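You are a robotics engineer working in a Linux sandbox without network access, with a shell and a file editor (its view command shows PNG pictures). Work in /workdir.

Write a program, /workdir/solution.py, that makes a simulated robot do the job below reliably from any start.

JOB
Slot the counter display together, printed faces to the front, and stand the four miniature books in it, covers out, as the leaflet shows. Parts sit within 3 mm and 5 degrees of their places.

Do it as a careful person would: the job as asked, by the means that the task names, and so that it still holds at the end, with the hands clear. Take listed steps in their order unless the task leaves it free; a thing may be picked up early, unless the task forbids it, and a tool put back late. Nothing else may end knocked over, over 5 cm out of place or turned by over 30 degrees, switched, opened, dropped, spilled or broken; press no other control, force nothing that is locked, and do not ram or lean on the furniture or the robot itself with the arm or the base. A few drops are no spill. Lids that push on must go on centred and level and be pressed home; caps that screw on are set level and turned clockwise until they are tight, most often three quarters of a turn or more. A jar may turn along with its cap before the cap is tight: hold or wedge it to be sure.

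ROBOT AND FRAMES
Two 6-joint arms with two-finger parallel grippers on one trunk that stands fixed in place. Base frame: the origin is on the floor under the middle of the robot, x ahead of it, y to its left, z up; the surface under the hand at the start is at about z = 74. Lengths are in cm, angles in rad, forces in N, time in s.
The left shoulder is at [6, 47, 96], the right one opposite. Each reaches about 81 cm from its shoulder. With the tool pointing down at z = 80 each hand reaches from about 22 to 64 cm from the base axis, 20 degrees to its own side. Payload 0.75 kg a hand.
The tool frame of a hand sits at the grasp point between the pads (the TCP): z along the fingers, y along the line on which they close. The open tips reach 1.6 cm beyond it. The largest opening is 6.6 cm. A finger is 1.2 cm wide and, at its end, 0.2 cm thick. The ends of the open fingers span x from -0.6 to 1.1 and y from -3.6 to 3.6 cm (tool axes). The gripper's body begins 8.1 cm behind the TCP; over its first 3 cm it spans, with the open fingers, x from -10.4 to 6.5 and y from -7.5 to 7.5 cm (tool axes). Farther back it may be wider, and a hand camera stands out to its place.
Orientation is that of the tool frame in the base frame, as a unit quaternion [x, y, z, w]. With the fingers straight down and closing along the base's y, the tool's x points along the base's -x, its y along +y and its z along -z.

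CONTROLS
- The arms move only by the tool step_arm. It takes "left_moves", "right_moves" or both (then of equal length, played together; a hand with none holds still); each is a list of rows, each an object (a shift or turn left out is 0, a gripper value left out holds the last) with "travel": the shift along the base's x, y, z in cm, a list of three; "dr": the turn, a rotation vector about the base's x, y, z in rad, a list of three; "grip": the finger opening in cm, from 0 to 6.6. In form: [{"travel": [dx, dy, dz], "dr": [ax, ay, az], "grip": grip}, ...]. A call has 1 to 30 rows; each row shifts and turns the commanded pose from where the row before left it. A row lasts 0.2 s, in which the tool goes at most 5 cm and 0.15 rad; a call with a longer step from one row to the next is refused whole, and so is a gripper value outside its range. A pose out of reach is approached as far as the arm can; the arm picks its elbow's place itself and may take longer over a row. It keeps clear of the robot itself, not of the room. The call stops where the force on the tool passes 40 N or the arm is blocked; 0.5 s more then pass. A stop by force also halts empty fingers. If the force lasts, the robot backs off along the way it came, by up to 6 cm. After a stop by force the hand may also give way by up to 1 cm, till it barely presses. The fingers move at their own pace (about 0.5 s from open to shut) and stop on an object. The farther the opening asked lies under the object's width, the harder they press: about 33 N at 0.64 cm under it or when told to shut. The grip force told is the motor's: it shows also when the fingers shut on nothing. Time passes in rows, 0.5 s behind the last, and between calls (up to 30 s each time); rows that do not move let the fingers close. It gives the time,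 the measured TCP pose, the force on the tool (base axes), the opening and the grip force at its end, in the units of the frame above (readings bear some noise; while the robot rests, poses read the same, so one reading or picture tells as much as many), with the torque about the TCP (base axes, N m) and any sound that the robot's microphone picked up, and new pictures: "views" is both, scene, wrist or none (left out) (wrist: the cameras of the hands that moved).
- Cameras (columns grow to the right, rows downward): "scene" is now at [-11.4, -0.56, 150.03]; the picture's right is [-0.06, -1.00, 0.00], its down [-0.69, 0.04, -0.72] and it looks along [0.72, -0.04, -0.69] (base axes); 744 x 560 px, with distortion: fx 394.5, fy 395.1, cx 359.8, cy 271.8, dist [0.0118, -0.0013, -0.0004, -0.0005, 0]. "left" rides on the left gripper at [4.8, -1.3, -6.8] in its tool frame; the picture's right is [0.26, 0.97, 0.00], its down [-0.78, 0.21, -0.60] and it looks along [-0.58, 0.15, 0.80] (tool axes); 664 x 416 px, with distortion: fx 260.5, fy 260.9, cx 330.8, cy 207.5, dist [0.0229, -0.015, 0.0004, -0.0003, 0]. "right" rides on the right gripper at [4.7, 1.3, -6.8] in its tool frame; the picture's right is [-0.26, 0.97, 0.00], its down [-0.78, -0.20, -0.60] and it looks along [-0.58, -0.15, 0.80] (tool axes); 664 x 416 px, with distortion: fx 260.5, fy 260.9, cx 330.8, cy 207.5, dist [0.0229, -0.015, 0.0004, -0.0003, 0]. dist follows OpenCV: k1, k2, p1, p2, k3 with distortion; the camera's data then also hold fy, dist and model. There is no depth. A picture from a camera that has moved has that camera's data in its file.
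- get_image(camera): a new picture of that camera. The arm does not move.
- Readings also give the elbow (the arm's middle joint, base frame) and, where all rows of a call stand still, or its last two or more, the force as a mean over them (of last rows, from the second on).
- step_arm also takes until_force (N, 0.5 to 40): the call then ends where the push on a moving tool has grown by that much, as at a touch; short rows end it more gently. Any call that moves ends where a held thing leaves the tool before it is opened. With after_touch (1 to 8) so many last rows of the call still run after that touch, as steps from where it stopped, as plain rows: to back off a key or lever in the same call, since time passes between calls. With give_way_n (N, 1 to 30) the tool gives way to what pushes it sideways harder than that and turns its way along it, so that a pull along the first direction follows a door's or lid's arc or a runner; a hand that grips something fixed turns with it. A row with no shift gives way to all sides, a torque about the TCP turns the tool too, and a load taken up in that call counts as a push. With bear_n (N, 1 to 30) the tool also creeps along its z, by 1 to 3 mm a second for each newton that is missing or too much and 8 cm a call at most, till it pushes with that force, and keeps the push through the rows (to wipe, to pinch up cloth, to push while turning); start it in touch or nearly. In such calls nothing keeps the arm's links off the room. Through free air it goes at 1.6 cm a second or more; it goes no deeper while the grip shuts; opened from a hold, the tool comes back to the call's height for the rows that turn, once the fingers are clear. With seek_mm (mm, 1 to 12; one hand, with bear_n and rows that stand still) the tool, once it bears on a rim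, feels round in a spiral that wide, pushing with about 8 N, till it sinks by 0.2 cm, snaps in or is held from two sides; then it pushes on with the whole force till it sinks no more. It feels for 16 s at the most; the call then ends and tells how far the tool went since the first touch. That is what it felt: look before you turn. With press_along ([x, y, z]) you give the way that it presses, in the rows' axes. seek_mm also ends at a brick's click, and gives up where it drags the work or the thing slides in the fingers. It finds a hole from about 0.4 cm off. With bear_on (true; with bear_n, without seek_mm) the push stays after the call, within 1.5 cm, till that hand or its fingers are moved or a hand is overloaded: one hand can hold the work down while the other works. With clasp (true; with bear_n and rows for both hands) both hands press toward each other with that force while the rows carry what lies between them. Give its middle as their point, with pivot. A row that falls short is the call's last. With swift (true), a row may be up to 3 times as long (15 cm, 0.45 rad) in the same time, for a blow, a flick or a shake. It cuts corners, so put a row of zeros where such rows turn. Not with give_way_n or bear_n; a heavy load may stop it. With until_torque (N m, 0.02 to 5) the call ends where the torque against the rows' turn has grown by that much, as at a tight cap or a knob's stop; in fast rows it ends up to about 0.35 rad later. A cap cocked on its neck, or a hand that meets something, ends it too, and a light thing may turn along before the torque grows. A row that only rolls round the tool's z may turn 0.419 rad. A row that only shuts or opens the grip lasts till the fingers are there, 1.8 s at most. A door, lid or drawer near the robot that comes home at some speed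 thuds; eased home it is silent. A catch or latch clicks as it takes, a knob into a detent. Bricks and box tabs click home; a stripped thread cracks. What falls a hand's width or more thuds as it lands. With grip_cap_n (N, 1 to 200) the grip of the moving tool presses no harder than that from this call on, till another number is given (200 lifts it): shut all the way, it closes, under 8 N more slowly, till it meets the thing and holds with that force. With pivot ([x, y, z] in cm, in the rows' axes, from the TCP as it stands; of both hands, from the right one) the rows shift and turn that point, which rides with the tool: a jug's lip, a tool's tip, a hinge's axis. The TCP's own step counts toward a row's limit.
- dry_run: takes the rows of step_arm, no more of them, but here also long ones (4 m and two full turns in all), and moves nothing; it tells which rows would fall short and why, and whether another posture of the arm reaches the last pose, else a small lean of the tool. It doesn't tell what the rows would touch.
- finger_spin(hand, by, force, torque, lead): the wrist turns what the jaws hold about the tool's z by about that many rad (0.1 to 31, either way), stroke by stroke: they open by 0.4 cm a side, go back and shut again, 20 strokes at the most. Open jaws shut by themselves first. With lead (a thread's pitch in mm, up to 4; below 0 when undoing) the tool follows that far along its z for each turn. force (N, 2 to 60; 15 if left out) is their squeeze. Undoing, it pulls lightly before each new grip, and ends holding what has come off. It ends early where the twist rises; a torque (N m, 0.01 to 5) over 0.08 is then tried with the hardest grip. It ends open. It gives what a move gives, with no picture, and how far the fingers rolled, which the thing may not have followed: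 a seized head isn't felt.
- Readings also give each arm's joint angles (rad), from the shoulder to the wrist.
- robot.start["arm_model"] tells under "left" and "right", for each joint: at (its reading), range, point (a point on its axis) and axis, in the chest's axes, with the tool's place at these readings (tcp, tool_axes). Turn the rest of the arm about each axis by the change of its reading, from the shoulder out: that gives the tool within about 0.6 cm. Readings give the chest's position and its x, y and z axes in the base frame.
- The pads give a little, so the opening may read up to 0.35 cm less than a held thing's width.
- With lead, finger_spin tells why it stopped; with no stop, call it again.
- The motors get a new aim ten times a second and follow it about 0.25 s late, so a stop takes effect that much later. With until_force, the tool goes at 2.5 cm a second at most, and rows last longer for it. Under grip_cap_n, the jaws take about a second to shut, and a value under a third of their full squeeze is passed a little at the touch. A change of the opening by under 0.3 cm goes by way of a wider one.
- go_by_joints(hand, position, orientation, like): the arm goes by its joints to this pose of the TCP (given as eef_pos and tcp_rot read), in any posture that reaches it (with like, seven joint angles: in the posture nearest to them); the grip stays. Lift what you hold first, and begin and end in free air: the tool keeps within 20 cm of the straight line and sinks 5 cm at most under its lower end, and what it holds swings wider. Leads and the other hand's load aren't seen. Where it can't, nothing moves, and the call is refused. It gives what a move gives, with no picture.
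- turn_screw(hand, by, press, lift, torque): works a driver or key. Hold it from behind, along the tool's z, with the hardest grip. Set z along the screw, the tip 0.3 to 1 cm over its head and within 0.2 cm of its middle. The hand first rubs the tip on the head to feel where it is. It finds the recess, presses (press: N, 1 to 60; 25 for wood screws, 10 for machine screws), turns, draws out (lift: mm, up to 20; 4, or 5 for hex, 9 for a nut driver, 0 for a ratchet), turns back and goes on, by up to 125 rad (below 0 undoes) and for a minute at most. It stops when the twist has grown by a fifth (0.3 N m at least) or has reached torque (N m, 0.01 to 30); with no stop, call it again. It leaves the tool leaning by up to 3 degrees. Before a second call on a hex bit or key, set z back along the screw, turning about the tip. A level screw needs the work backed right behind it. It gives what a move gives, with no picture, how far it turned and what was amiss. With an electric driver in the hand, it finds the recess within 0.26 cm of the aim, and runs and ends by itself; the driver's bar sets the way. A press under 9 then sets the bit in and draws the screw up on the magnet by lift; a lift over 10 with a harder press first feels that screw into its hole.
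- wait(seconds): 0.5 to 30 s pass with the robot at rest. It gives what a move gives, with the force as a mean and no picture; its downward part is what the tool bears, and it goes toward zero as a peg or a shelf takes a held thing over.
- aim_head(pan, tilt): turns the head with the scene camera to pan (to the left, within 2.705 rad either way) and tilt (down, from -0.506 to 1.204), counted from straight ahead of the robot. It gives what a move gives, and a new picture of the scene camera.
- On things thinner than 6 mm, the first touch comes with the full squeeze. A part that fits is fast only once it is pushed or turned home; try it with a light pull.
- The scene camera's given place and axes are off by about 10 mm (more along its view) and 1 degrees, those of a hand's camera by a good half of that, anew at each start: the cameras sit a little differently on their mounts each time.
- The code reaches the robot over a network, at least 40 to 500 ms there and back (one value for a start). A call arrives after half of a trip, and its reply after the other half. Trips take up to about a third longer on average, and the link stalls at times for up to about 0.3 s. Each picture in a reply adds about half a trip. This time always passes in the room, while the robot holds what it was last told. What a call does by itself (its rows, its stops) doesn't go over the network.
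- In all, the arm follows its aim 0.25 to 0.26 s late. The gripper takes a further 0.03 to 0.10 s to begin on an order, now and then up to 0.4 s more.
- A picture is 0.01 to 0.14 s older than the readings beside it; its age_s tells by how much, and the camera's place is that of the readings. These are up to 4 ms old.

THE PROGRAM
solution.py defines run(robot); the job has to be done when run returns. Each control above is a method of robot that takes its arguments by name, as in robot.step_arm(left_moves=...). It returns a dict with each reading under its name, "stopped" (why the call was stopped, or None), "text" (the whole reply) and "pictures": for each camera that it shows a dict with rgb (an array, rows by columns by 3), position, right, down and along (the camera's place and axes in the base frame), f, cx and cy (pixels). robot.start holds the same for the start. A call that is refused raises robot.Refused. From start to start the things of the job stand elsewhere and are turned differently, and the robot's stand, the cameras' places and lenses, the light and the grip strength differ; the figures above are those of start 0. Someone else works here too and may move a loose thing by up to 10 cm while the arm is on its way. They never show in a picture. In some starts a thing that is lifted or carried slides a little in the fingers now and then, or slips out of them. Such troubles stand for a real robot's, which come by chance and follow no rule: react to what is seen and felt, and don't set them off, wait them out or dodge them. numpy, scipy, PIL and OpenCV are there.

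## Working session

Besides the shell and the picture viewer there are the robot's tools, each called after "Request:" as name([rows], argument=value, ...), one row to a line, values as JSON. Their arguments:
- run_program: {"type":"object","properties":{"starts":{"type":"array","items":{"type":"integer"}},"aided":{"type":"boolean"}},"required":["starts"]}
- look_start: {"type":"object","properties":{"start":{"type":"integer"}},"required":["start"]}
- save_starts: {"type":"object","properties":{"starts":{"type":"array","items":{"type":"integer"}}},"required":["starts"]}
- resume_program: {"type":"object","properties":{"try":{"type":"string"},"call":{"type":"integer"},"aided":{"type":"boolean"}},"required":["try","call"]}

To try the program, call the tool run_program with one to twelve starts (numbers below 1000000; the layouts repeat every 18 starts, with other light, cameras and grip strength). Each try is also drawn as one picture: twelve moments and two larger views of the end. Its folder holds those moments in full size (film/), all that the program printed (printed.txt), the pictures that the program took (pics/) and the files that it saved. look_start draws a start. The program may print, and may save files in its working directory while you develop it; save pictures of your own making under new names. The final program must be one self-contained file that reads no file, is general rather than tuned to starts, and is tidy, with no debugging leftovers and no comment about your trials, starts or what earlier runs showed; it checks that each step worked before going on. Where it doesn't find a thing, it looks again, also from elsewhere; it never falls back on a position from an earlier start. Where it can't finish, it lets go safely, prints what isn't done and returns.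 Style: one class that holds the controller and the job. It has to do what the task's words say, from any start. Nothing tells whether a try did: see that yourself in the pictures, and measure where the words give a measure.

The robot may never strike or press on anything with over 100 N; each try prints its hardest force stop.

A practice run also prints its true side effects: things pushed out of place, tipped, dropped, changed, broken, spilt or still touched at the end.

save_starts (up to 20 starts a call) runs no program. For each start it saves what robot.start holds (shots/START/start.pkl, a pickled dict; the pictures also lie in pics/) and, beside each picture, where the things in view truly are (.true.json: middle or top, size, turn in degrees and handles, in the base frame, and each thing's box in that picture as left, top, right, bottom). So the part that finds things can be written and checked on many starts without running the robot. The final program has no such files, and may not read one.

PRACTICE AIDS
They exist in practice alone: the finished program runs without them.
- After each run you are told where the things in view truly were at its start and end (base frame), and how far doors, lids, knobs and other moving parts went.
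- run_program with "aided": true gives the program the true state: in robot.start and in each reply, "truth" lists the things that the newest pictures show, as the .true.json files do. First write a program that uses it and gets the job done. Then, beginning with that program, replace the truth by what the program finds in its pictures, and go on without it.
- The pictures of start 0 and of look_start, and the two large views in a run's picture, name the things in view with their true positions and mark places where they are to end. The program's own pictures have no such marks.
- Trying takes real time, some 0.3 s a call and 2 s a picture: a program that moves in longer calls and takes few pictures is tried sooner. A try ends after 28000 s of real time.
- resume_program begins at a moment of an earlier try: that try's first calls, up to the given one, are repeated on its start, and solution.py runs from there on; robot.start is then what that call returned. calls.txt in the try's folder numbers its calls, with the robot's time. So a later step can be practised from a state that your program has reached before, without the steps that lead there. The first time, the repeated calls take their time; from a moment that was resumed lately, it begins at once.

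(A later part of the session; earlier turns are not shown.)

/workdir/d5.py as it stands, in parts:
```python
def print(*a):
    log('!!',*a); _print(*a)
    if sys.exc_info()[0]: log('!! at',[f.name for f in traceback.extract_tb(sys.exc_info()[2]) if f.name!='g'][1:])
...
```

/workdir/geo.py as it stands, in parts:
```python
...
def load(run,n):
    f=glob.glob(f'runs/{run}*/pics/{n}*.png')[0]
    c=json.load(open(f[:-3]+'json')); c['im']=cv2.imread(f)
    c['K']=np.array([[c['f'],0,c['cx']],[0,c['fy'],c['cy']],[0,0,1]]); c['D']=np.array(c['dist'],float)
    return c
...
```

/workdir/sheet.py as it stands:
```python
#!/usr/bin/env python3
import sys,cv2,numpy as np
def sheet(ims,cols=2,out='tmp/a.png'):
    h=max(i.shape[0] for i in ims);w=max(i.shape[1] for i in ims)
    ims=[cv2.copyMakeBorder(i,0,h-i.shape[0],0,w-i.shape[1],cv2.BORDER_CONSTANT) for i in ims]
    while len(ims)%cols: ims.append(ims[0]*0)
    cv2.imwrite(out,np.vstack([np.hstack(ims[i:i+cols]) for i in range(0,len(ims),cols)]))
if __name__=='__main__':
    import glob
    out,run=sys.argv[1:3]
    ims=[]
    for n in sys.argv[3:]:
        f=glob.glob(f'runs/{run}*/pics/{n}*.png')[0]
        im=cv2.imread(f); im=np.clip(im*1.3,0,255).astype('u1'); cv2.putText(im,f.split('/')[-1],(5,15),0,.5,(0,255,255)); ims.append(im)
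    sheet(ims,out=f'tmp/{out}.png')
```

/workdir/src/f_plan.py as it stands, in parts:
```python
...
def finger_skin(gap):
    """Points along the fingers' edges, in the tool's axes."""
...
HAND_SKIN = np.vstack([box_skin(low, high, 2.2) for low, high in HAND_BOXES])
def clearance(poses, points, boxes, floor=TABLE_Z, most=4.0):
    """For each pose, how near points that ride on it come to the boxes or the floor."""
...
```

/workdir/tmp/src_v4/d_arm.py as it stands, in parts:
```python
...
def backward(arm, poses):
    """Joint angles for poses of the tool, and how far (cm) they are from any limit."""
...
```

View /workdir/tmp/a.png

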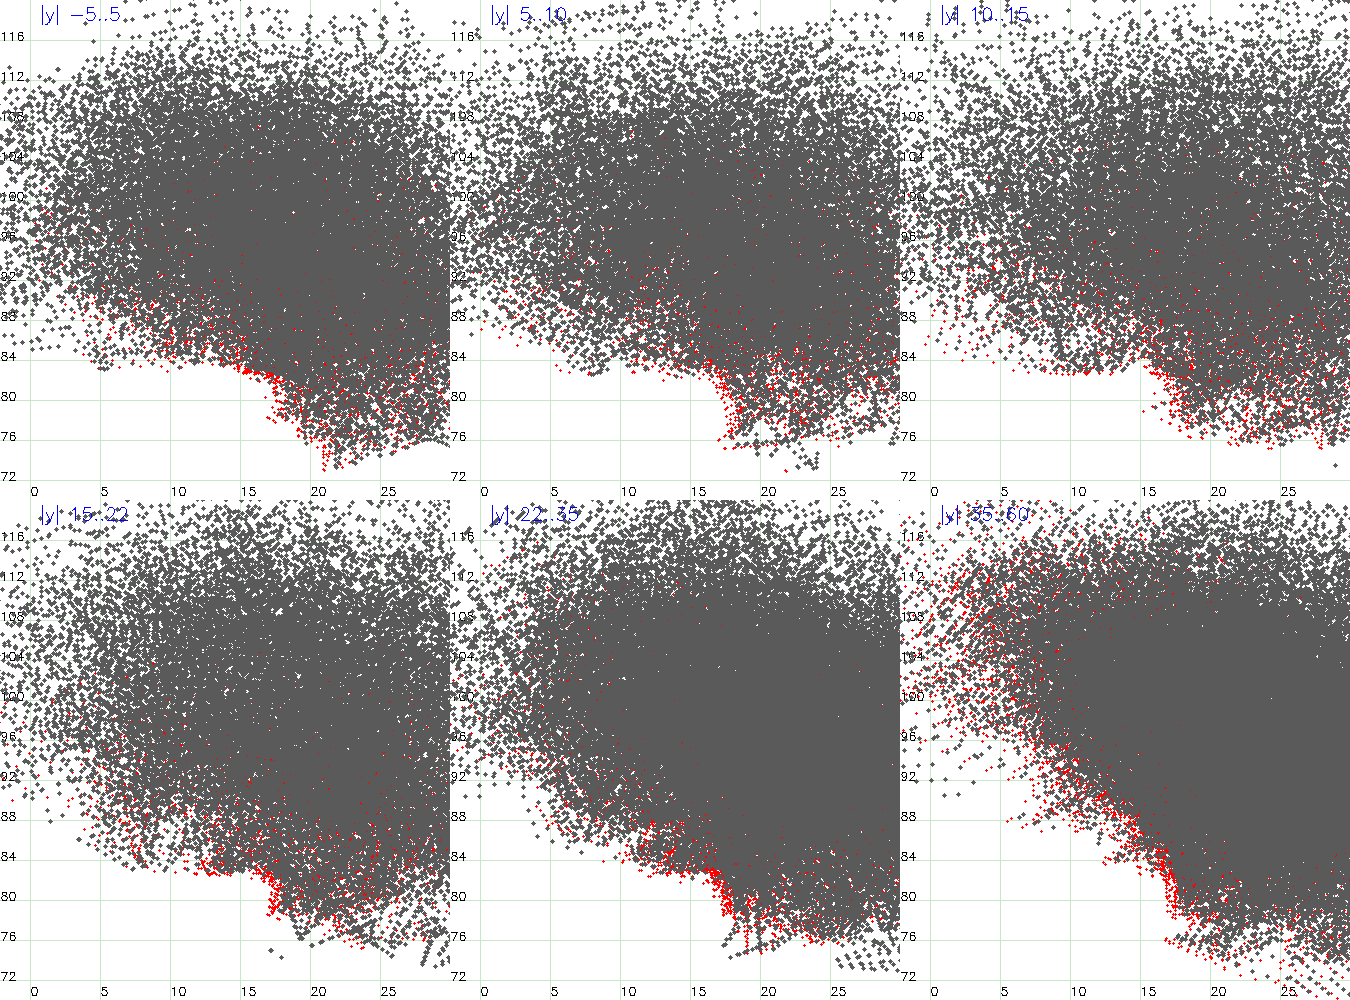

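```bash
cd /workdir && cat > t34.py <<'E'
from rp import *
P=pickle.load(open('/workdir/tmp/body.pkl','rb'))
T=np.array([p[2] for p in P]); bad=np.array([p[1] for p in P],bool)
def room(B): return np.minimum(clearance(T,HAND_SKIN,B,0,9),clearance(T,finger_skin(6.6),B,0,9))
I=np.eye(4)
for x,z,px,pw,pz in ((16,79,0,0,0),(17.5,82.5,0,0,0),(17.5,82.5,13,7,98),(17.5,82.5,14,8,100),(17,82,14,8,100)):
    B=[(I,np.array([-40,-70,0]),np.array([x,70,z]))]+[(I,np.array([-2,s*47-pw,0]),np.array([px,s*47+pw,pz])) for s in (1,-1) if px]
    r=room(B); print(x,z,px,pw,pz,'bad',np.percentile(r[bad],[5,50,90,97,100]),'good',np.percentile(r[~bad],[0,5,25]))
for i in np.flatnonzero(bad&(r>1.5)): print(P[i][0],T[i,:3,3],r[i].round(1),backward(P[i][3],T[i])[0][0])
E
python3 t34.py | head -20
```

```text
16 79 0 0 0 bad [1.19 3.42 9.   9.   9.  ] good [0.29 2.76 4.52]
17.5 82.5 0 0 0 bad [-0.66 -0.01  7.48  9.    9.  ] good [-1.38  0.21  1.26]
17.5 82.5 13 7 98 bad [-2.5  -0.22  0.27  1.09  2.76] good [-3.08 -0.93  0.58]
17.5 82.5 14 8 100 bad [-3.63 -0.34  0.19  0.52  1.76] good [-4.54 -2.15  0.51]
17 82 14 8 100 bad [-3.63  0.13  0.68  1.01  1.76] good [-4.54 -2.15  0.97]
right [ 19.62 -46.8   85.5 ] 1.7 [-0.39  0.05  2.5   0.28  1.26  0.98]
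left [19.56 46.49 84.91] 1.8 [-0.37  0.32  2.36  0.27  1.44  0.75]
```

```bash
cd /workdir && ls src && wc -l src/* && cat src/a_geom.py src/d_arm.py
```

```text
a_geom.py
b_vision.py
c_fit.py
d_arm.py
e_search.py
f_plan.py
g_core.py
h_stock.py
i_take.py
j_fit.py
k_books.py
l_job.py
z_run.py
   257 src/a_geom.py
   192 src/b_vision.py
   144 src/c_fit.py
   129 src/d_arm.py
    96 src/e_search.py
   137 src/f_plan.py
   435 src/g_core.py
    84 src/h_stock.py
   200 src/i_take.py
   196 src/j_fit.py
    56 src/k_books.py
    62 src/l_job.py
     4 src/z_run.py
  1992 total
"""Slots the counter display together and stands the four books in it.

Lengths are in cm.  A pose is a 4 x 4 matrix.  A part's own axes have x to the
right, y to the back and z up, with the origin under the middle of its foot.
"""
from collections import Counter
from contextlib import suppress
from itertools import product
from types import SimpleNamespace as Record

import cv2
import numpy as np
from scipy.sparse.csgraph import dijkstra
from scipy.spatial.transform import Rotation

TABLE_Z = 74.0
BOARD = 0.8
SPACING = 0.15
DEG = np.pi / 180
HANDS = ("left", "right")
BOOKS = ("red", "green", "yellow", "blue")


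# ---------------------------------------------------------------- poses

def shift(x=0.0, y=0.0, z=0.0):
    return twist([x, y, z, 0, 0, 0])


def turn(x=0.0, y=0.0, z=0.0):
    """The pose of a rotation vector that is given in degrees."""
    return twist([0, 0, 0, x * DEG, y * DEG, z * DEG])


def twist(six):
    pose = np.eye(4)
    pose[:3, :3] = cv2.Rodrigues(np.array(six[3:], float))[0]
    pose[:3, 3] = six[:3]
    return pose


def rotvec(matrix):
    return Rotation.from_matrix(matrix[:3, :3]).as_rotvec()


def untwist(pose):
    return np.concatenate([pose[:3, 3], rotvec(pose)])


def inverse(pose):
    back = np.eye(4)
    back[:3, :3] = pose[:3, :3].T
    back[:3, 3] = -pose[:3, 3] @ pose[:3, :3]
    return back


def carry(pose, points):
    return np.asarray(points, float) @ pose[:3, :3].T + pose[:3, 3]


def yaw_of(pose):
    return np.arctan2(pose[1, 0], pose[0, 0]) / DEG


def wrap(degrees):
    return (degrees + 180) % 360 - 180


def spread(x, y, z, about_x, about_y, about_z):
    """Standard deviations of a pose, given in cm and degrees."""
    return np.array([x, y, z, about_x * DEG, about_y * DEG, about_z * DEG])


# ---------------------------------------------------------------- shapes

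# Log brightness (facing up), redness and blueness, relative to the table.
PAINTS = {
    "table": (0.0, 0.0, 0.0), "room": (-0.6, 0.0, 0.0),
    "plinth": (-0.57, 0.16, 0.31), "bevel": (-0.75, 0.16, 0.31), "slot": (-1.3, 0.15, 0.3),
    "violet": (-0.2, 0.25, 0.25), "pink": (0.05, 0.37, 0.17), "teal": (-0.33, -0.54, 0.28),
    "gold": (-0.17, 0.22, -0.95), "wood": (-0.78, 0.25, -0.35), "rim": (0.05, 0.12, 0.08),
    "step": (0.2, 0.04, 0.1), "clip": (0.05, 0.03, -0.02), "pages": (0.13, 0.07, -0.16),
    "plain": (0.25, 0.04, -0.03), "dot": (0.1, 0.05, -0.05), "spot": (-0.25, 0.15, 0.3),
    "red": (-0.82, 0.92, -0.65), "green": (-0.5, -0.38, -0.15),
    "yellow": (-0.25, 0.18, -1.1), "blue": (-0.55, -0.29, 0.55),
}
SHADE = 0.55
LIGHT = 0.35


def tone(paint, up):
    """The colour to expect of a face whose normal has this upward part."""
    return np.array(PAINTS[paint]) - [SHADE * (1 - max(up, -0.3)), 0, 0]


def prism(outline, front, back, paints):
    """An anticlockwise outline in x and z, drawn out from y = front to back.

    paints are those of the front and of the back, and a function that gives
    the paint of the wall between two points of the outline."""
    outline = [tuple(point) for point in outline]
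    sides = list(zip(outline, outline[1:] + outline[:1]))
    faces, edges = [], []
    cuts = sorted({x for x, _ in outline})
    for a, b in zip(cuts, cuts[1:]):
        spans = [np.interp([a, b], *zip(*sorted(side))) for side in sides
                 if min(side)[0] <= a and max(side)[0] >= b]
        low, high = sorted(spans, key=sum)
        strip = [(a, low[0]), (b, low[1]), (b, high[1]), (a, high[0])]
        faces.append(([(x, front, z) for x, z in strip], paints[0]))
        faces.append(([(x, back, z) for x, z in strip[::-1]], paints[1]))
    for p, q in sides:
        wall = [(p[0], front, p[1]), (p[0], back, p[1]), (q[0], back, q[1]), (q[0], front, q[1])]
        faces.append((wall, paints[2](p, q)))
        edges += [(wall[0], wall[3]), (wall[1], wall[2]), (wall[0], wall[1])]
    return faces, edges


def block(xs, ys, zs, paint, front=None, left=None):
    outline = [(xs[0], zs[0]), (xs[1], zs[0]), (xs[1], zs[1]), (xs[0], zs[1])]
    walls = lambda p, q: left if left and p[0] == q[0] == xs[0] else paint
    return prism(outline, *ys, (front or paint, front or paint, walls))


def card(outline, paint, back=None):
    return prism(outline, -0.15, 0.15, (paint, back or paint, lambda p, q: "rim"))


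def solid(pieces, boxes=None, dots=(), dot_paints=None, marks=None):
    """Faces for casting rays, points along the edges for fitting, boxes to keep clear of.

    marks are spots, their normal and two paints: they show the first paint,
    and the spots that lie opposite show the second."""
    quads = np.array([quad for faces, _ in pieces for quad, _ in faces], float)
    normals = np.cross(quads[:, 2] - quads[:, 0], quads[:, 3] - quads[:, 1])
    areas = np.linalg.norm(normals, axis=1) / 2
    points, ways, order, line = [], [], [], []
    for number, (a, b) in enumerate(np.array([e for _, edges in pieces for e in edges], float)):
        length = np.linalg.norm(b - a)
        count = int(max(1, length // SPACING))
        points.append(a + np.outer((np.arange(count) + 0.5) / count, b - a))
        ways.append(np.tile((b - a) / length, (count, 1)))
        order.append(np.arange(count) - count // 2)
        line.append(np.full(count, number))
    printed = sum(map(len, points))
    angles = np.arange(16) * np.pi / 8
    for x, z in dots:
        points.append(np.c_[x + 0.55 * np.cos(angles), np.full(16, -0.151), z + 0.55 * np.sin(angles)])
        ways.append(np.c_[-np.sin(angles), np.zeros(16), np.cos(angles)])
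        order.append(np.arange(16))
        line.append(np.full(16, len(line)))
    points, order = np.vstack(points), np.concatenate(order)
    printed = np.arange(len(points)) >= printed
    low, high = quads.min((0, 1)), quads.max((0, 1))
    return Record(
        quads=quads, normals=normals / (2 * areas[:, None]), areas=areas,
        paints=np.array([PAINTS[paint] for faces, _ in pieces for _, paint in faces]),
        points=points, ways=np.vstack(ways), order=order, line=np.concatenate(line),
        printed=printed, dot_paints=dot_paints, marks=marks, low=low, high=high,
        boxes=np.array(boxes or [(low, high)], float), rim=points[(order % 8 == 0) & ~printed])


def cross_panel(height, slot, paint, rows, dot):
    outline = [(-9, 0)]
    for x in (-7.5, 7.5):
        outline += [(x - 0.33, 0), (x - 0.18, 0.15), (x - 0.18, slot),
                    (x + 0.18, slot), (x + 0.18, 0.15), (x + 0.33, 0)]
    outline += [(9, 0), (9, height - 0.4), (8.6, height), (-8.6, height), (-9, height - 0.4)]
    dots = [(x, height - 1.6 - 3 * row) for x in np.linspace(-6.5, 6.5, 7) for row in range(rows)]
    return solid([card(outline, paint, "plain")], dots=dots, dot_paints=(dot, paint))


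def make_shapes():
    groove = [(-10, 0), (10, 0), (10, 2)]
    for x in (7.5, -7.5):
        groove += [(x + 0.33, 2), (x + 0.18, 1.85), (x + 0.18, 0.6),
                   (x - 0.18, 0.6), (x - 0.18, 1.85), (x - 0.33, 2)]
    groove.append((-10, 2))
    walls = lambda p, q: ("plinth" if {p[1], q[1]} <= {0, 2} else "bevel" if 2 in (p[1], q[1]) else "slot")
    side = [(-5.8, 0), (5.8, 0), (6, 0.2), (6, 15.2), (5.8, 15.4), (4.15, 15.4), (3.98, 15.23),
            (3.98, 9.9), (3.62, 9.9), (3.62, 15.23), (3.45, 15.4), (-0.45, 9.35), (-0.62, 9.18),
            (-0.62, 5.95), (-0.98, 5.95), (-0.98, 9.18), (-1.15, 9.35), (-4.2, 5.0), (-4.37, 4.83),
            (-4.37, 3.2), (-4.73, 3.2), (-4.73, 4.83), (-4.9, 5.0), (-6, 5.0), (-6, 0.2)]
    sign = [(-7.5, 2), (7.5, 2), (7.5, 6.8), (7.15, 7.65), (6.3, 8), (-6.3, 8), (-7.15, 7.65), (-7.5, 6.8)]

    def rails(x, y, long, gap, top, across=True):
        spans = [(-gap / 2 - 0.4, -gap / 2), (gap / 2, gap / 2 + 0.4)]
        if across:
            return [block((x - long, x + long), (y + a, y + b), (BOARD, top), "wood") for a, b in spans]
        return [block((x + a, x + b), (y - long, y + long), (BOARD, top), "wood") for a, b in spans]

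    shapes = {
        "plinth": solid([prism(groove, -6.06, 6.06, ("plinth", "plinth", walls)),
                         block((-10, 10), (-7.3, -6.06), (0, 2), "plinth"),
                         block((-10, 10), (6.06, 7.3), (0, 2), "plinth"),
                         block((-6, 6), (-7.32, -7.3), (0.45, 1.55), "gold")],
                        marks=(corners(np.linspace(-5, 5, 11), [-7.33], [0.85, 1.15]), (0, -1, 0), "gold", "plinth")),
        "step": solid([block((-7.2, 7.2), (-2, 2), (0, 6), "step")]),
        "back": cross_panel(17, 8.5, "pink", 5, "spot"),
        "middle": cross_panel(8.8, 4.55, "teal", 3, "dot"),
        "lip": cross_panel(3.6, 1.8, "pink", 1, "dot"),
        "header": solid([card(sign, "gold", "plain"),
                         block((-3.5, 3.5), (-0.45, -0.18), (0, 2.8), "clip"),
                         block((-3.5, 3.5), (0.18, 0.45), (0, 2.8), "clip")]),
        "side holder": solid([block((-10, 10), (-13.5, 13.5), (0, BOARD), "wood")]
                             + rails(-3.5, 6, 5, 0.38, 2.2, False) + rails(3.5, 6, 5, 0.38, 2.2, False),
                             [((-10, -13.5, 0), (10, 13.5, BOARD)), ((-4.2, 1, 0), (4.2, 11, 2.2))]),
        "cross holder": solid([block((-10, 10), (-15, 15), (0, BOARD), "wood")]
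                              + rails(0, -13, 6, 0.38, 2) + rails(0, 0.5, 2.5, 1.0, 2)
                              + rails(0, 6.8, 6, 0.38, 2) + rails(0, 12.2, 6, 0.38, 2),
                              [((-10, -15, 0), (10, 15, BOARD)), ((-6, -13.7, 0), (6, -12.3, 2)), ((-6, -0.5, 0), (6, 13, 2))]),
    }
    stairs = [((x, -0.15, 0), (6, 0.15, z)) for x, z in
              ((-6, 5), (-4.2, 6.4), (-3.2, 7.9), (-2.2, 9.4), (-0.45, 10.9), (0.5, 12.4), (1.5, 13.9), (2.5, 15.4))]
    shapes["left side"] = shapes["right side"] = solid([card(side, "violet")], stairs)
    for book in BOOKS:
        spine = corners([-2.81], [-0.5, 0, 0.5], np.linspace(1, 7.2, 8))
        shapes[book] = solid([block((-2.8, 2.8), (-1.1, 1.1), (0, 8.2), "pages", book, book)],
                             marks=(spine, (-1, 0, 0), book, "pages"))
    return shapes


def finger_points(gap, sign):
    """The corners of a finger's blade and of its root, in the tool's axes."""
    blade = [(0.78, 0, 1.73), (-0.2, 0, 1.73), (0.78, 0.22, 1.73), (-0.2, 0.22, 1.73),
             (1.64, 0.43, -2.5), (1.64, 2.03, -2.5), (-1.73, 0.43, -2.5), (-1.73, 2.03, -2.5)]
    root = [(x, y, z) for x, z in ((1.7, -2.5), (2.75, -3.5), (2.95, -4.6), (2.7, -6.2), (2.0, -8.1),
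                                   (-1.73, -2.5), (-2.64, -5), (-2.64, -8.1))
            for y in (0.43 - 0.1 * (z + 2.5), 2.2 - 0.25 * max(z + 2.5, -3))]
    return [(np.array(part) + [0, gap / 2, 0]) * [1, sign, 1] for part in (blade, root)]


def finger_shape(gap):
    """The three edges of each finger that its own camera sees in outline."""
    lines = [((0.78, 0, 1.735), (-0.197, 0, 1.735), 0.25, 0.75, 5),
             ((-0.197, 0, 1.735), (-2.638, 0.68, -5), 0.06, 0.8, 20),
             ((0.781, 0.216, 1.735), (1.642, 2.035, -2.5), 0.06, 0.8, 20)]
    points, ways, inner = [], [], []
    for sign in (1, -1):
        for a, b, first, last, count in lines:
            along = np.linspace(first, last, count)[:, None]
            spots = (np.add(a, along * np.subtract(b, a)) + [0, gap / 2, 0]) * [1, sign, 1]
            points.append(spots)
            ways.append(np.tile(np.subtract(b, a) * [1, sign, 1], (count, 1)))
            inner.append(np.c_[np.full(count, 0.2), np.full(count, sign * (gap / 2 + 0.4)), spots[:, 2] - 0.6])
    line = np.concatenate([np.full(len(spots), number) for number, spots in enumerate(points)])
    return np.vstack(points), np.vstack(ways), np.vstack(inner), line


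def corners(xs, ys, zs):
    return np.array([(x, y, z) for x in xs for y in ys for z in zs], float)


HAND_BOXES = np.array([[(-2.4, -7.5, -11.2), (2.4, 7.5, -8.1)],
                       [(-3, -3.5, -22), (3, 3.5, -11)],
                       [(-10.6, -2.3, -15.5), (-3, 2.3, -9.8)],
                       [(2.4, -2.5, -9.0), (6.5, 2.5, -6.5)]])


# ---------------------------------------------------------------- arms

MOTORS = [0, 1, 3, 4, 5, 6]


def forward(arm, angles):
    """The tool's poses, and the poses of the six links, for rows of joint angles."""
    angles = np.atleast_2d(angles)
    pose, links = np.eye(4), []
    for axis, point, angle in zip(arm.axes, arm.points, angles.T):
        step = np.tile(np.eye(4), (len(angle), 1, 1))
        step[:, :3, :3] = Rotation.from_rotvec(np.outer(angle, axis)).as_matrix()
        step[:, :3, 3] = point - step[:, :3, :3] @ point
        pose = pose @ step
        links.append(pose)
    return pose @ arm.tool, links


def make_arm(model, chest):
    """The arm's geometry with all joints at zero."""
    axes = np.array(model["axis"], float)[MOTORS]
    tool = shift(*np.add(model["tcp"], chest))
    tool[:3, :3] = Rotation.from_matrix(np.transpose(model["tool_axes"])).as_matrix()
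    arm = Record(axes=axes / np.linalg.norm(axes, axis=1, keepdims=True), tool=tool,
                 points=np.array(model["point"], float)[MOTORS] + chest)
    tools, links = forward(arm, -np.array(model["at"])[MOTORS])
    return Record(tool=tools[0], limits=np.array(model["range"])[MOTORS],
                  axes=np.array([link[0, :3, :3] @ axis for link, axis in zip(links, arm.axes)]),
                  points=np.array([carry(link[0], point) for link, point in zip(links, arm.points)]))


def backward(arm, poses):
    """Joint angles for poses of the tool, and how far (cm) they are from any limit."""
    poses = np.reshape(poses, (-1, 4, 4))
    shoulder, elbow, wrist = arm.points[[1, 2, 4]]
    ahead = np.append((wrist - shoulder)[:2], 0) / np.hypot(*(wrist - shoulder)[:2])
    left = np.cross([0, 0, 1], ahead)
    upper, fore = (complex(part @ ahead, part[2]) for part in (elbow - shoulder, wrist - elbow))
    to = poses[:, :3] @ np.append(carry(inverse(arm.tool), wrist), 1) - shoulder
    far = np.linalg.norm(to, axis=1)
    bend = -np.arccos(np.clip((far ** 2 - abs(upper) ** 2 - abs(fore) ** 2) / (2 * abs(upper * fore)), -1, 1))
    rise = np.arcsin(to[:, 2] / far) - np.angle(abs(upper) + abs(fore) * np.exp(1j * bend))
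    angles = np.zeros((len(poses), 6))
    angles[:, 0] = np.arctan2(to @ left, to @ ahead) * np.sign(arm.axes[0, 2])
    angles[:, 1] = (np.angle(upper) - rise) * np.sign(arm.axes[1] @ left)
    angles[:, 2] = (np.angle(fore / upper) - bend) * np.sign(arm.axes[2] @ left)
    basis = np.c_[np.cross(arm.axes[4], arm.axes[3]), arm.axes[4], arm.axes[3]]
    rest = basis.T @ forward(arm, angles)[1][2][:, :3, :3].transpose(0, 2, 1) @ poses[:, :3, :3] @ arm.tool[:3, :3].T @ basis
    angles[:, 3] = np.arctan2(rest[:, 1, 2], rest[:, 0, 2])
    angles[:, 4] = np.arccos(np.clip(rest[:, 2, 2], -1, 1))
    angles[:, 5] = np.arctan2(rest[:, 2, 1], -rest[:, 2, 0]) * np.sign(arm.axes[5] @ arm.axes[3])
    low = np.maximum(arm.limits[:, 0], [-9, -9, -9, -1.9, 0.2, -9])
    high = np.minimum(arm.limits[:, 1], [9, 9, 9, 1.9, 9, 9])
    room = 25 * np.minimum(angles - low, high - angles).min(1)
    return angles, np.minimum(room, abs(upper) + abs(fore) - far)


def jacobian(arm, angles):
    """How the tool shifts and turns, in the base's axes, with each joint."""
    tools, links = forward(arm, angles)
    axes = np.array([link[0, :3, :3] @ axis for link, axis in zip(links, arm.axes)])
    points = np.array([carry(link[0], point) for link, point in zip(links, arm.points)])
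    return np.vstack([np.cross(axes, tools[0, :3, 3] - points).T, axes.T])


def friction(arm, angles):
    """For rows of angles, what each joint's aim needs against sag, and half the span in which friction holds it."""
    wrist = forward(arm, angles)[1][2][:, :2] @ np.append(arm.points[4], 1)
    lever = np.outer(np.linalg.norm(wrist - arm.points[1, :2], axis=1), [0, 1, 0, 0, 0, 0])
    return (([0, 0, -9, 0, 2, 0] - 0.41 * lever) / 1000,
            np.maximum([2.5, -2.5, 7, 3, 4, 2.5] + 0.36 * lever, 2.5) / 1000)


def difference(pose, other):
    """The shift and turn, in the base's axes, that take the other pose to this one."""
    return np.concatenate([pose[:3, 3] - other[:3, 3], rotvec(pose[:3, :3] @ other[:3, :3].T)])


def displaced(poses, six):
    """Poses shifted, and turned about their own origins, in the base's axes."""
    poses = np.array(poses)
    poses[..., :3, :3] = twist(six)[:3, :3] @ poses[..., :3, :3]
    poses[..., :3, 3] += six[:3]
    return poses


def line(start, end, pace):
    """Poses along a straight line, its start left out, at most pace (cm) apart."""
    six = difference(end, start)
    count = int(max(np.linalg.norm(six[:3]), 25 * np.linalg.norm(six[3:])) / pace) + 1
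    return np.array([displaced(start, six * (step + 1) / count) for step in range(count)])


def limb_boxes(arm, angles):
    """Boxes, as pose and two corners, around the upper arm and the forearm."""
    links = forward(arm, angles)[1]
    boxes = []
    for link, start, end, thick in ((1, 1, 2, 5.0), (2, 2, 4, 3.5)):
        along = arm.points[end] - arm.points[start]
        length = np.linalg.norm(along)
        pose = shift(*arm.points[start])
        pose[:3, :3] = np.c_[along / length, arm.axes[1], np.cross(along / length, arm.axes[1])]
        boxes.append((links[link][0] @ pose, np.array([-3, -4, -thick]), np.array([length + 2, 4, thick])))
    return boxes


def box_corners(box):
    pose, low, high = box
    return carry(pose, corners(*zip(low, high)))


def box_distance(poses, points, box):
    """For each pose, how far points that ride on it stay outside a box; below zero inside."""
    pose, low, high = box
    local = (inverse(pose)[:3] @ poses).astype(np.float32)
    local[..., 3] -= (low + high) / 2
    spots = local.transpose(1, 0, 2).reshape(-1, 4) @ np.c_[points, np.ones(len(points))].T.astype(np.float32)
    beyond = np.abs(spots.reshape(3, len(poses), -1)) - ((high - low) / 2).astype(np.float32)[:, None, None]
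    deepest = beyond.max(0).min(1)
    beyond = np.maximum(beyond, 0, out=beyond)
    return np.sqrt(np.einsum("ipn,ipn->pn", beyond, beyond).min(1)) + np.minimum(deepest, 0)


def box_skin(low, high, pitch):
    """Points all over the faces of a box."""
    points = corners(*(np.linspace(a, b, int((b - a) / pitch) + 2) for a, b in zip(low, high)))
    return points[np.any(np.isclose(points, low) | np.isclose(points, high), axis=1)]
```

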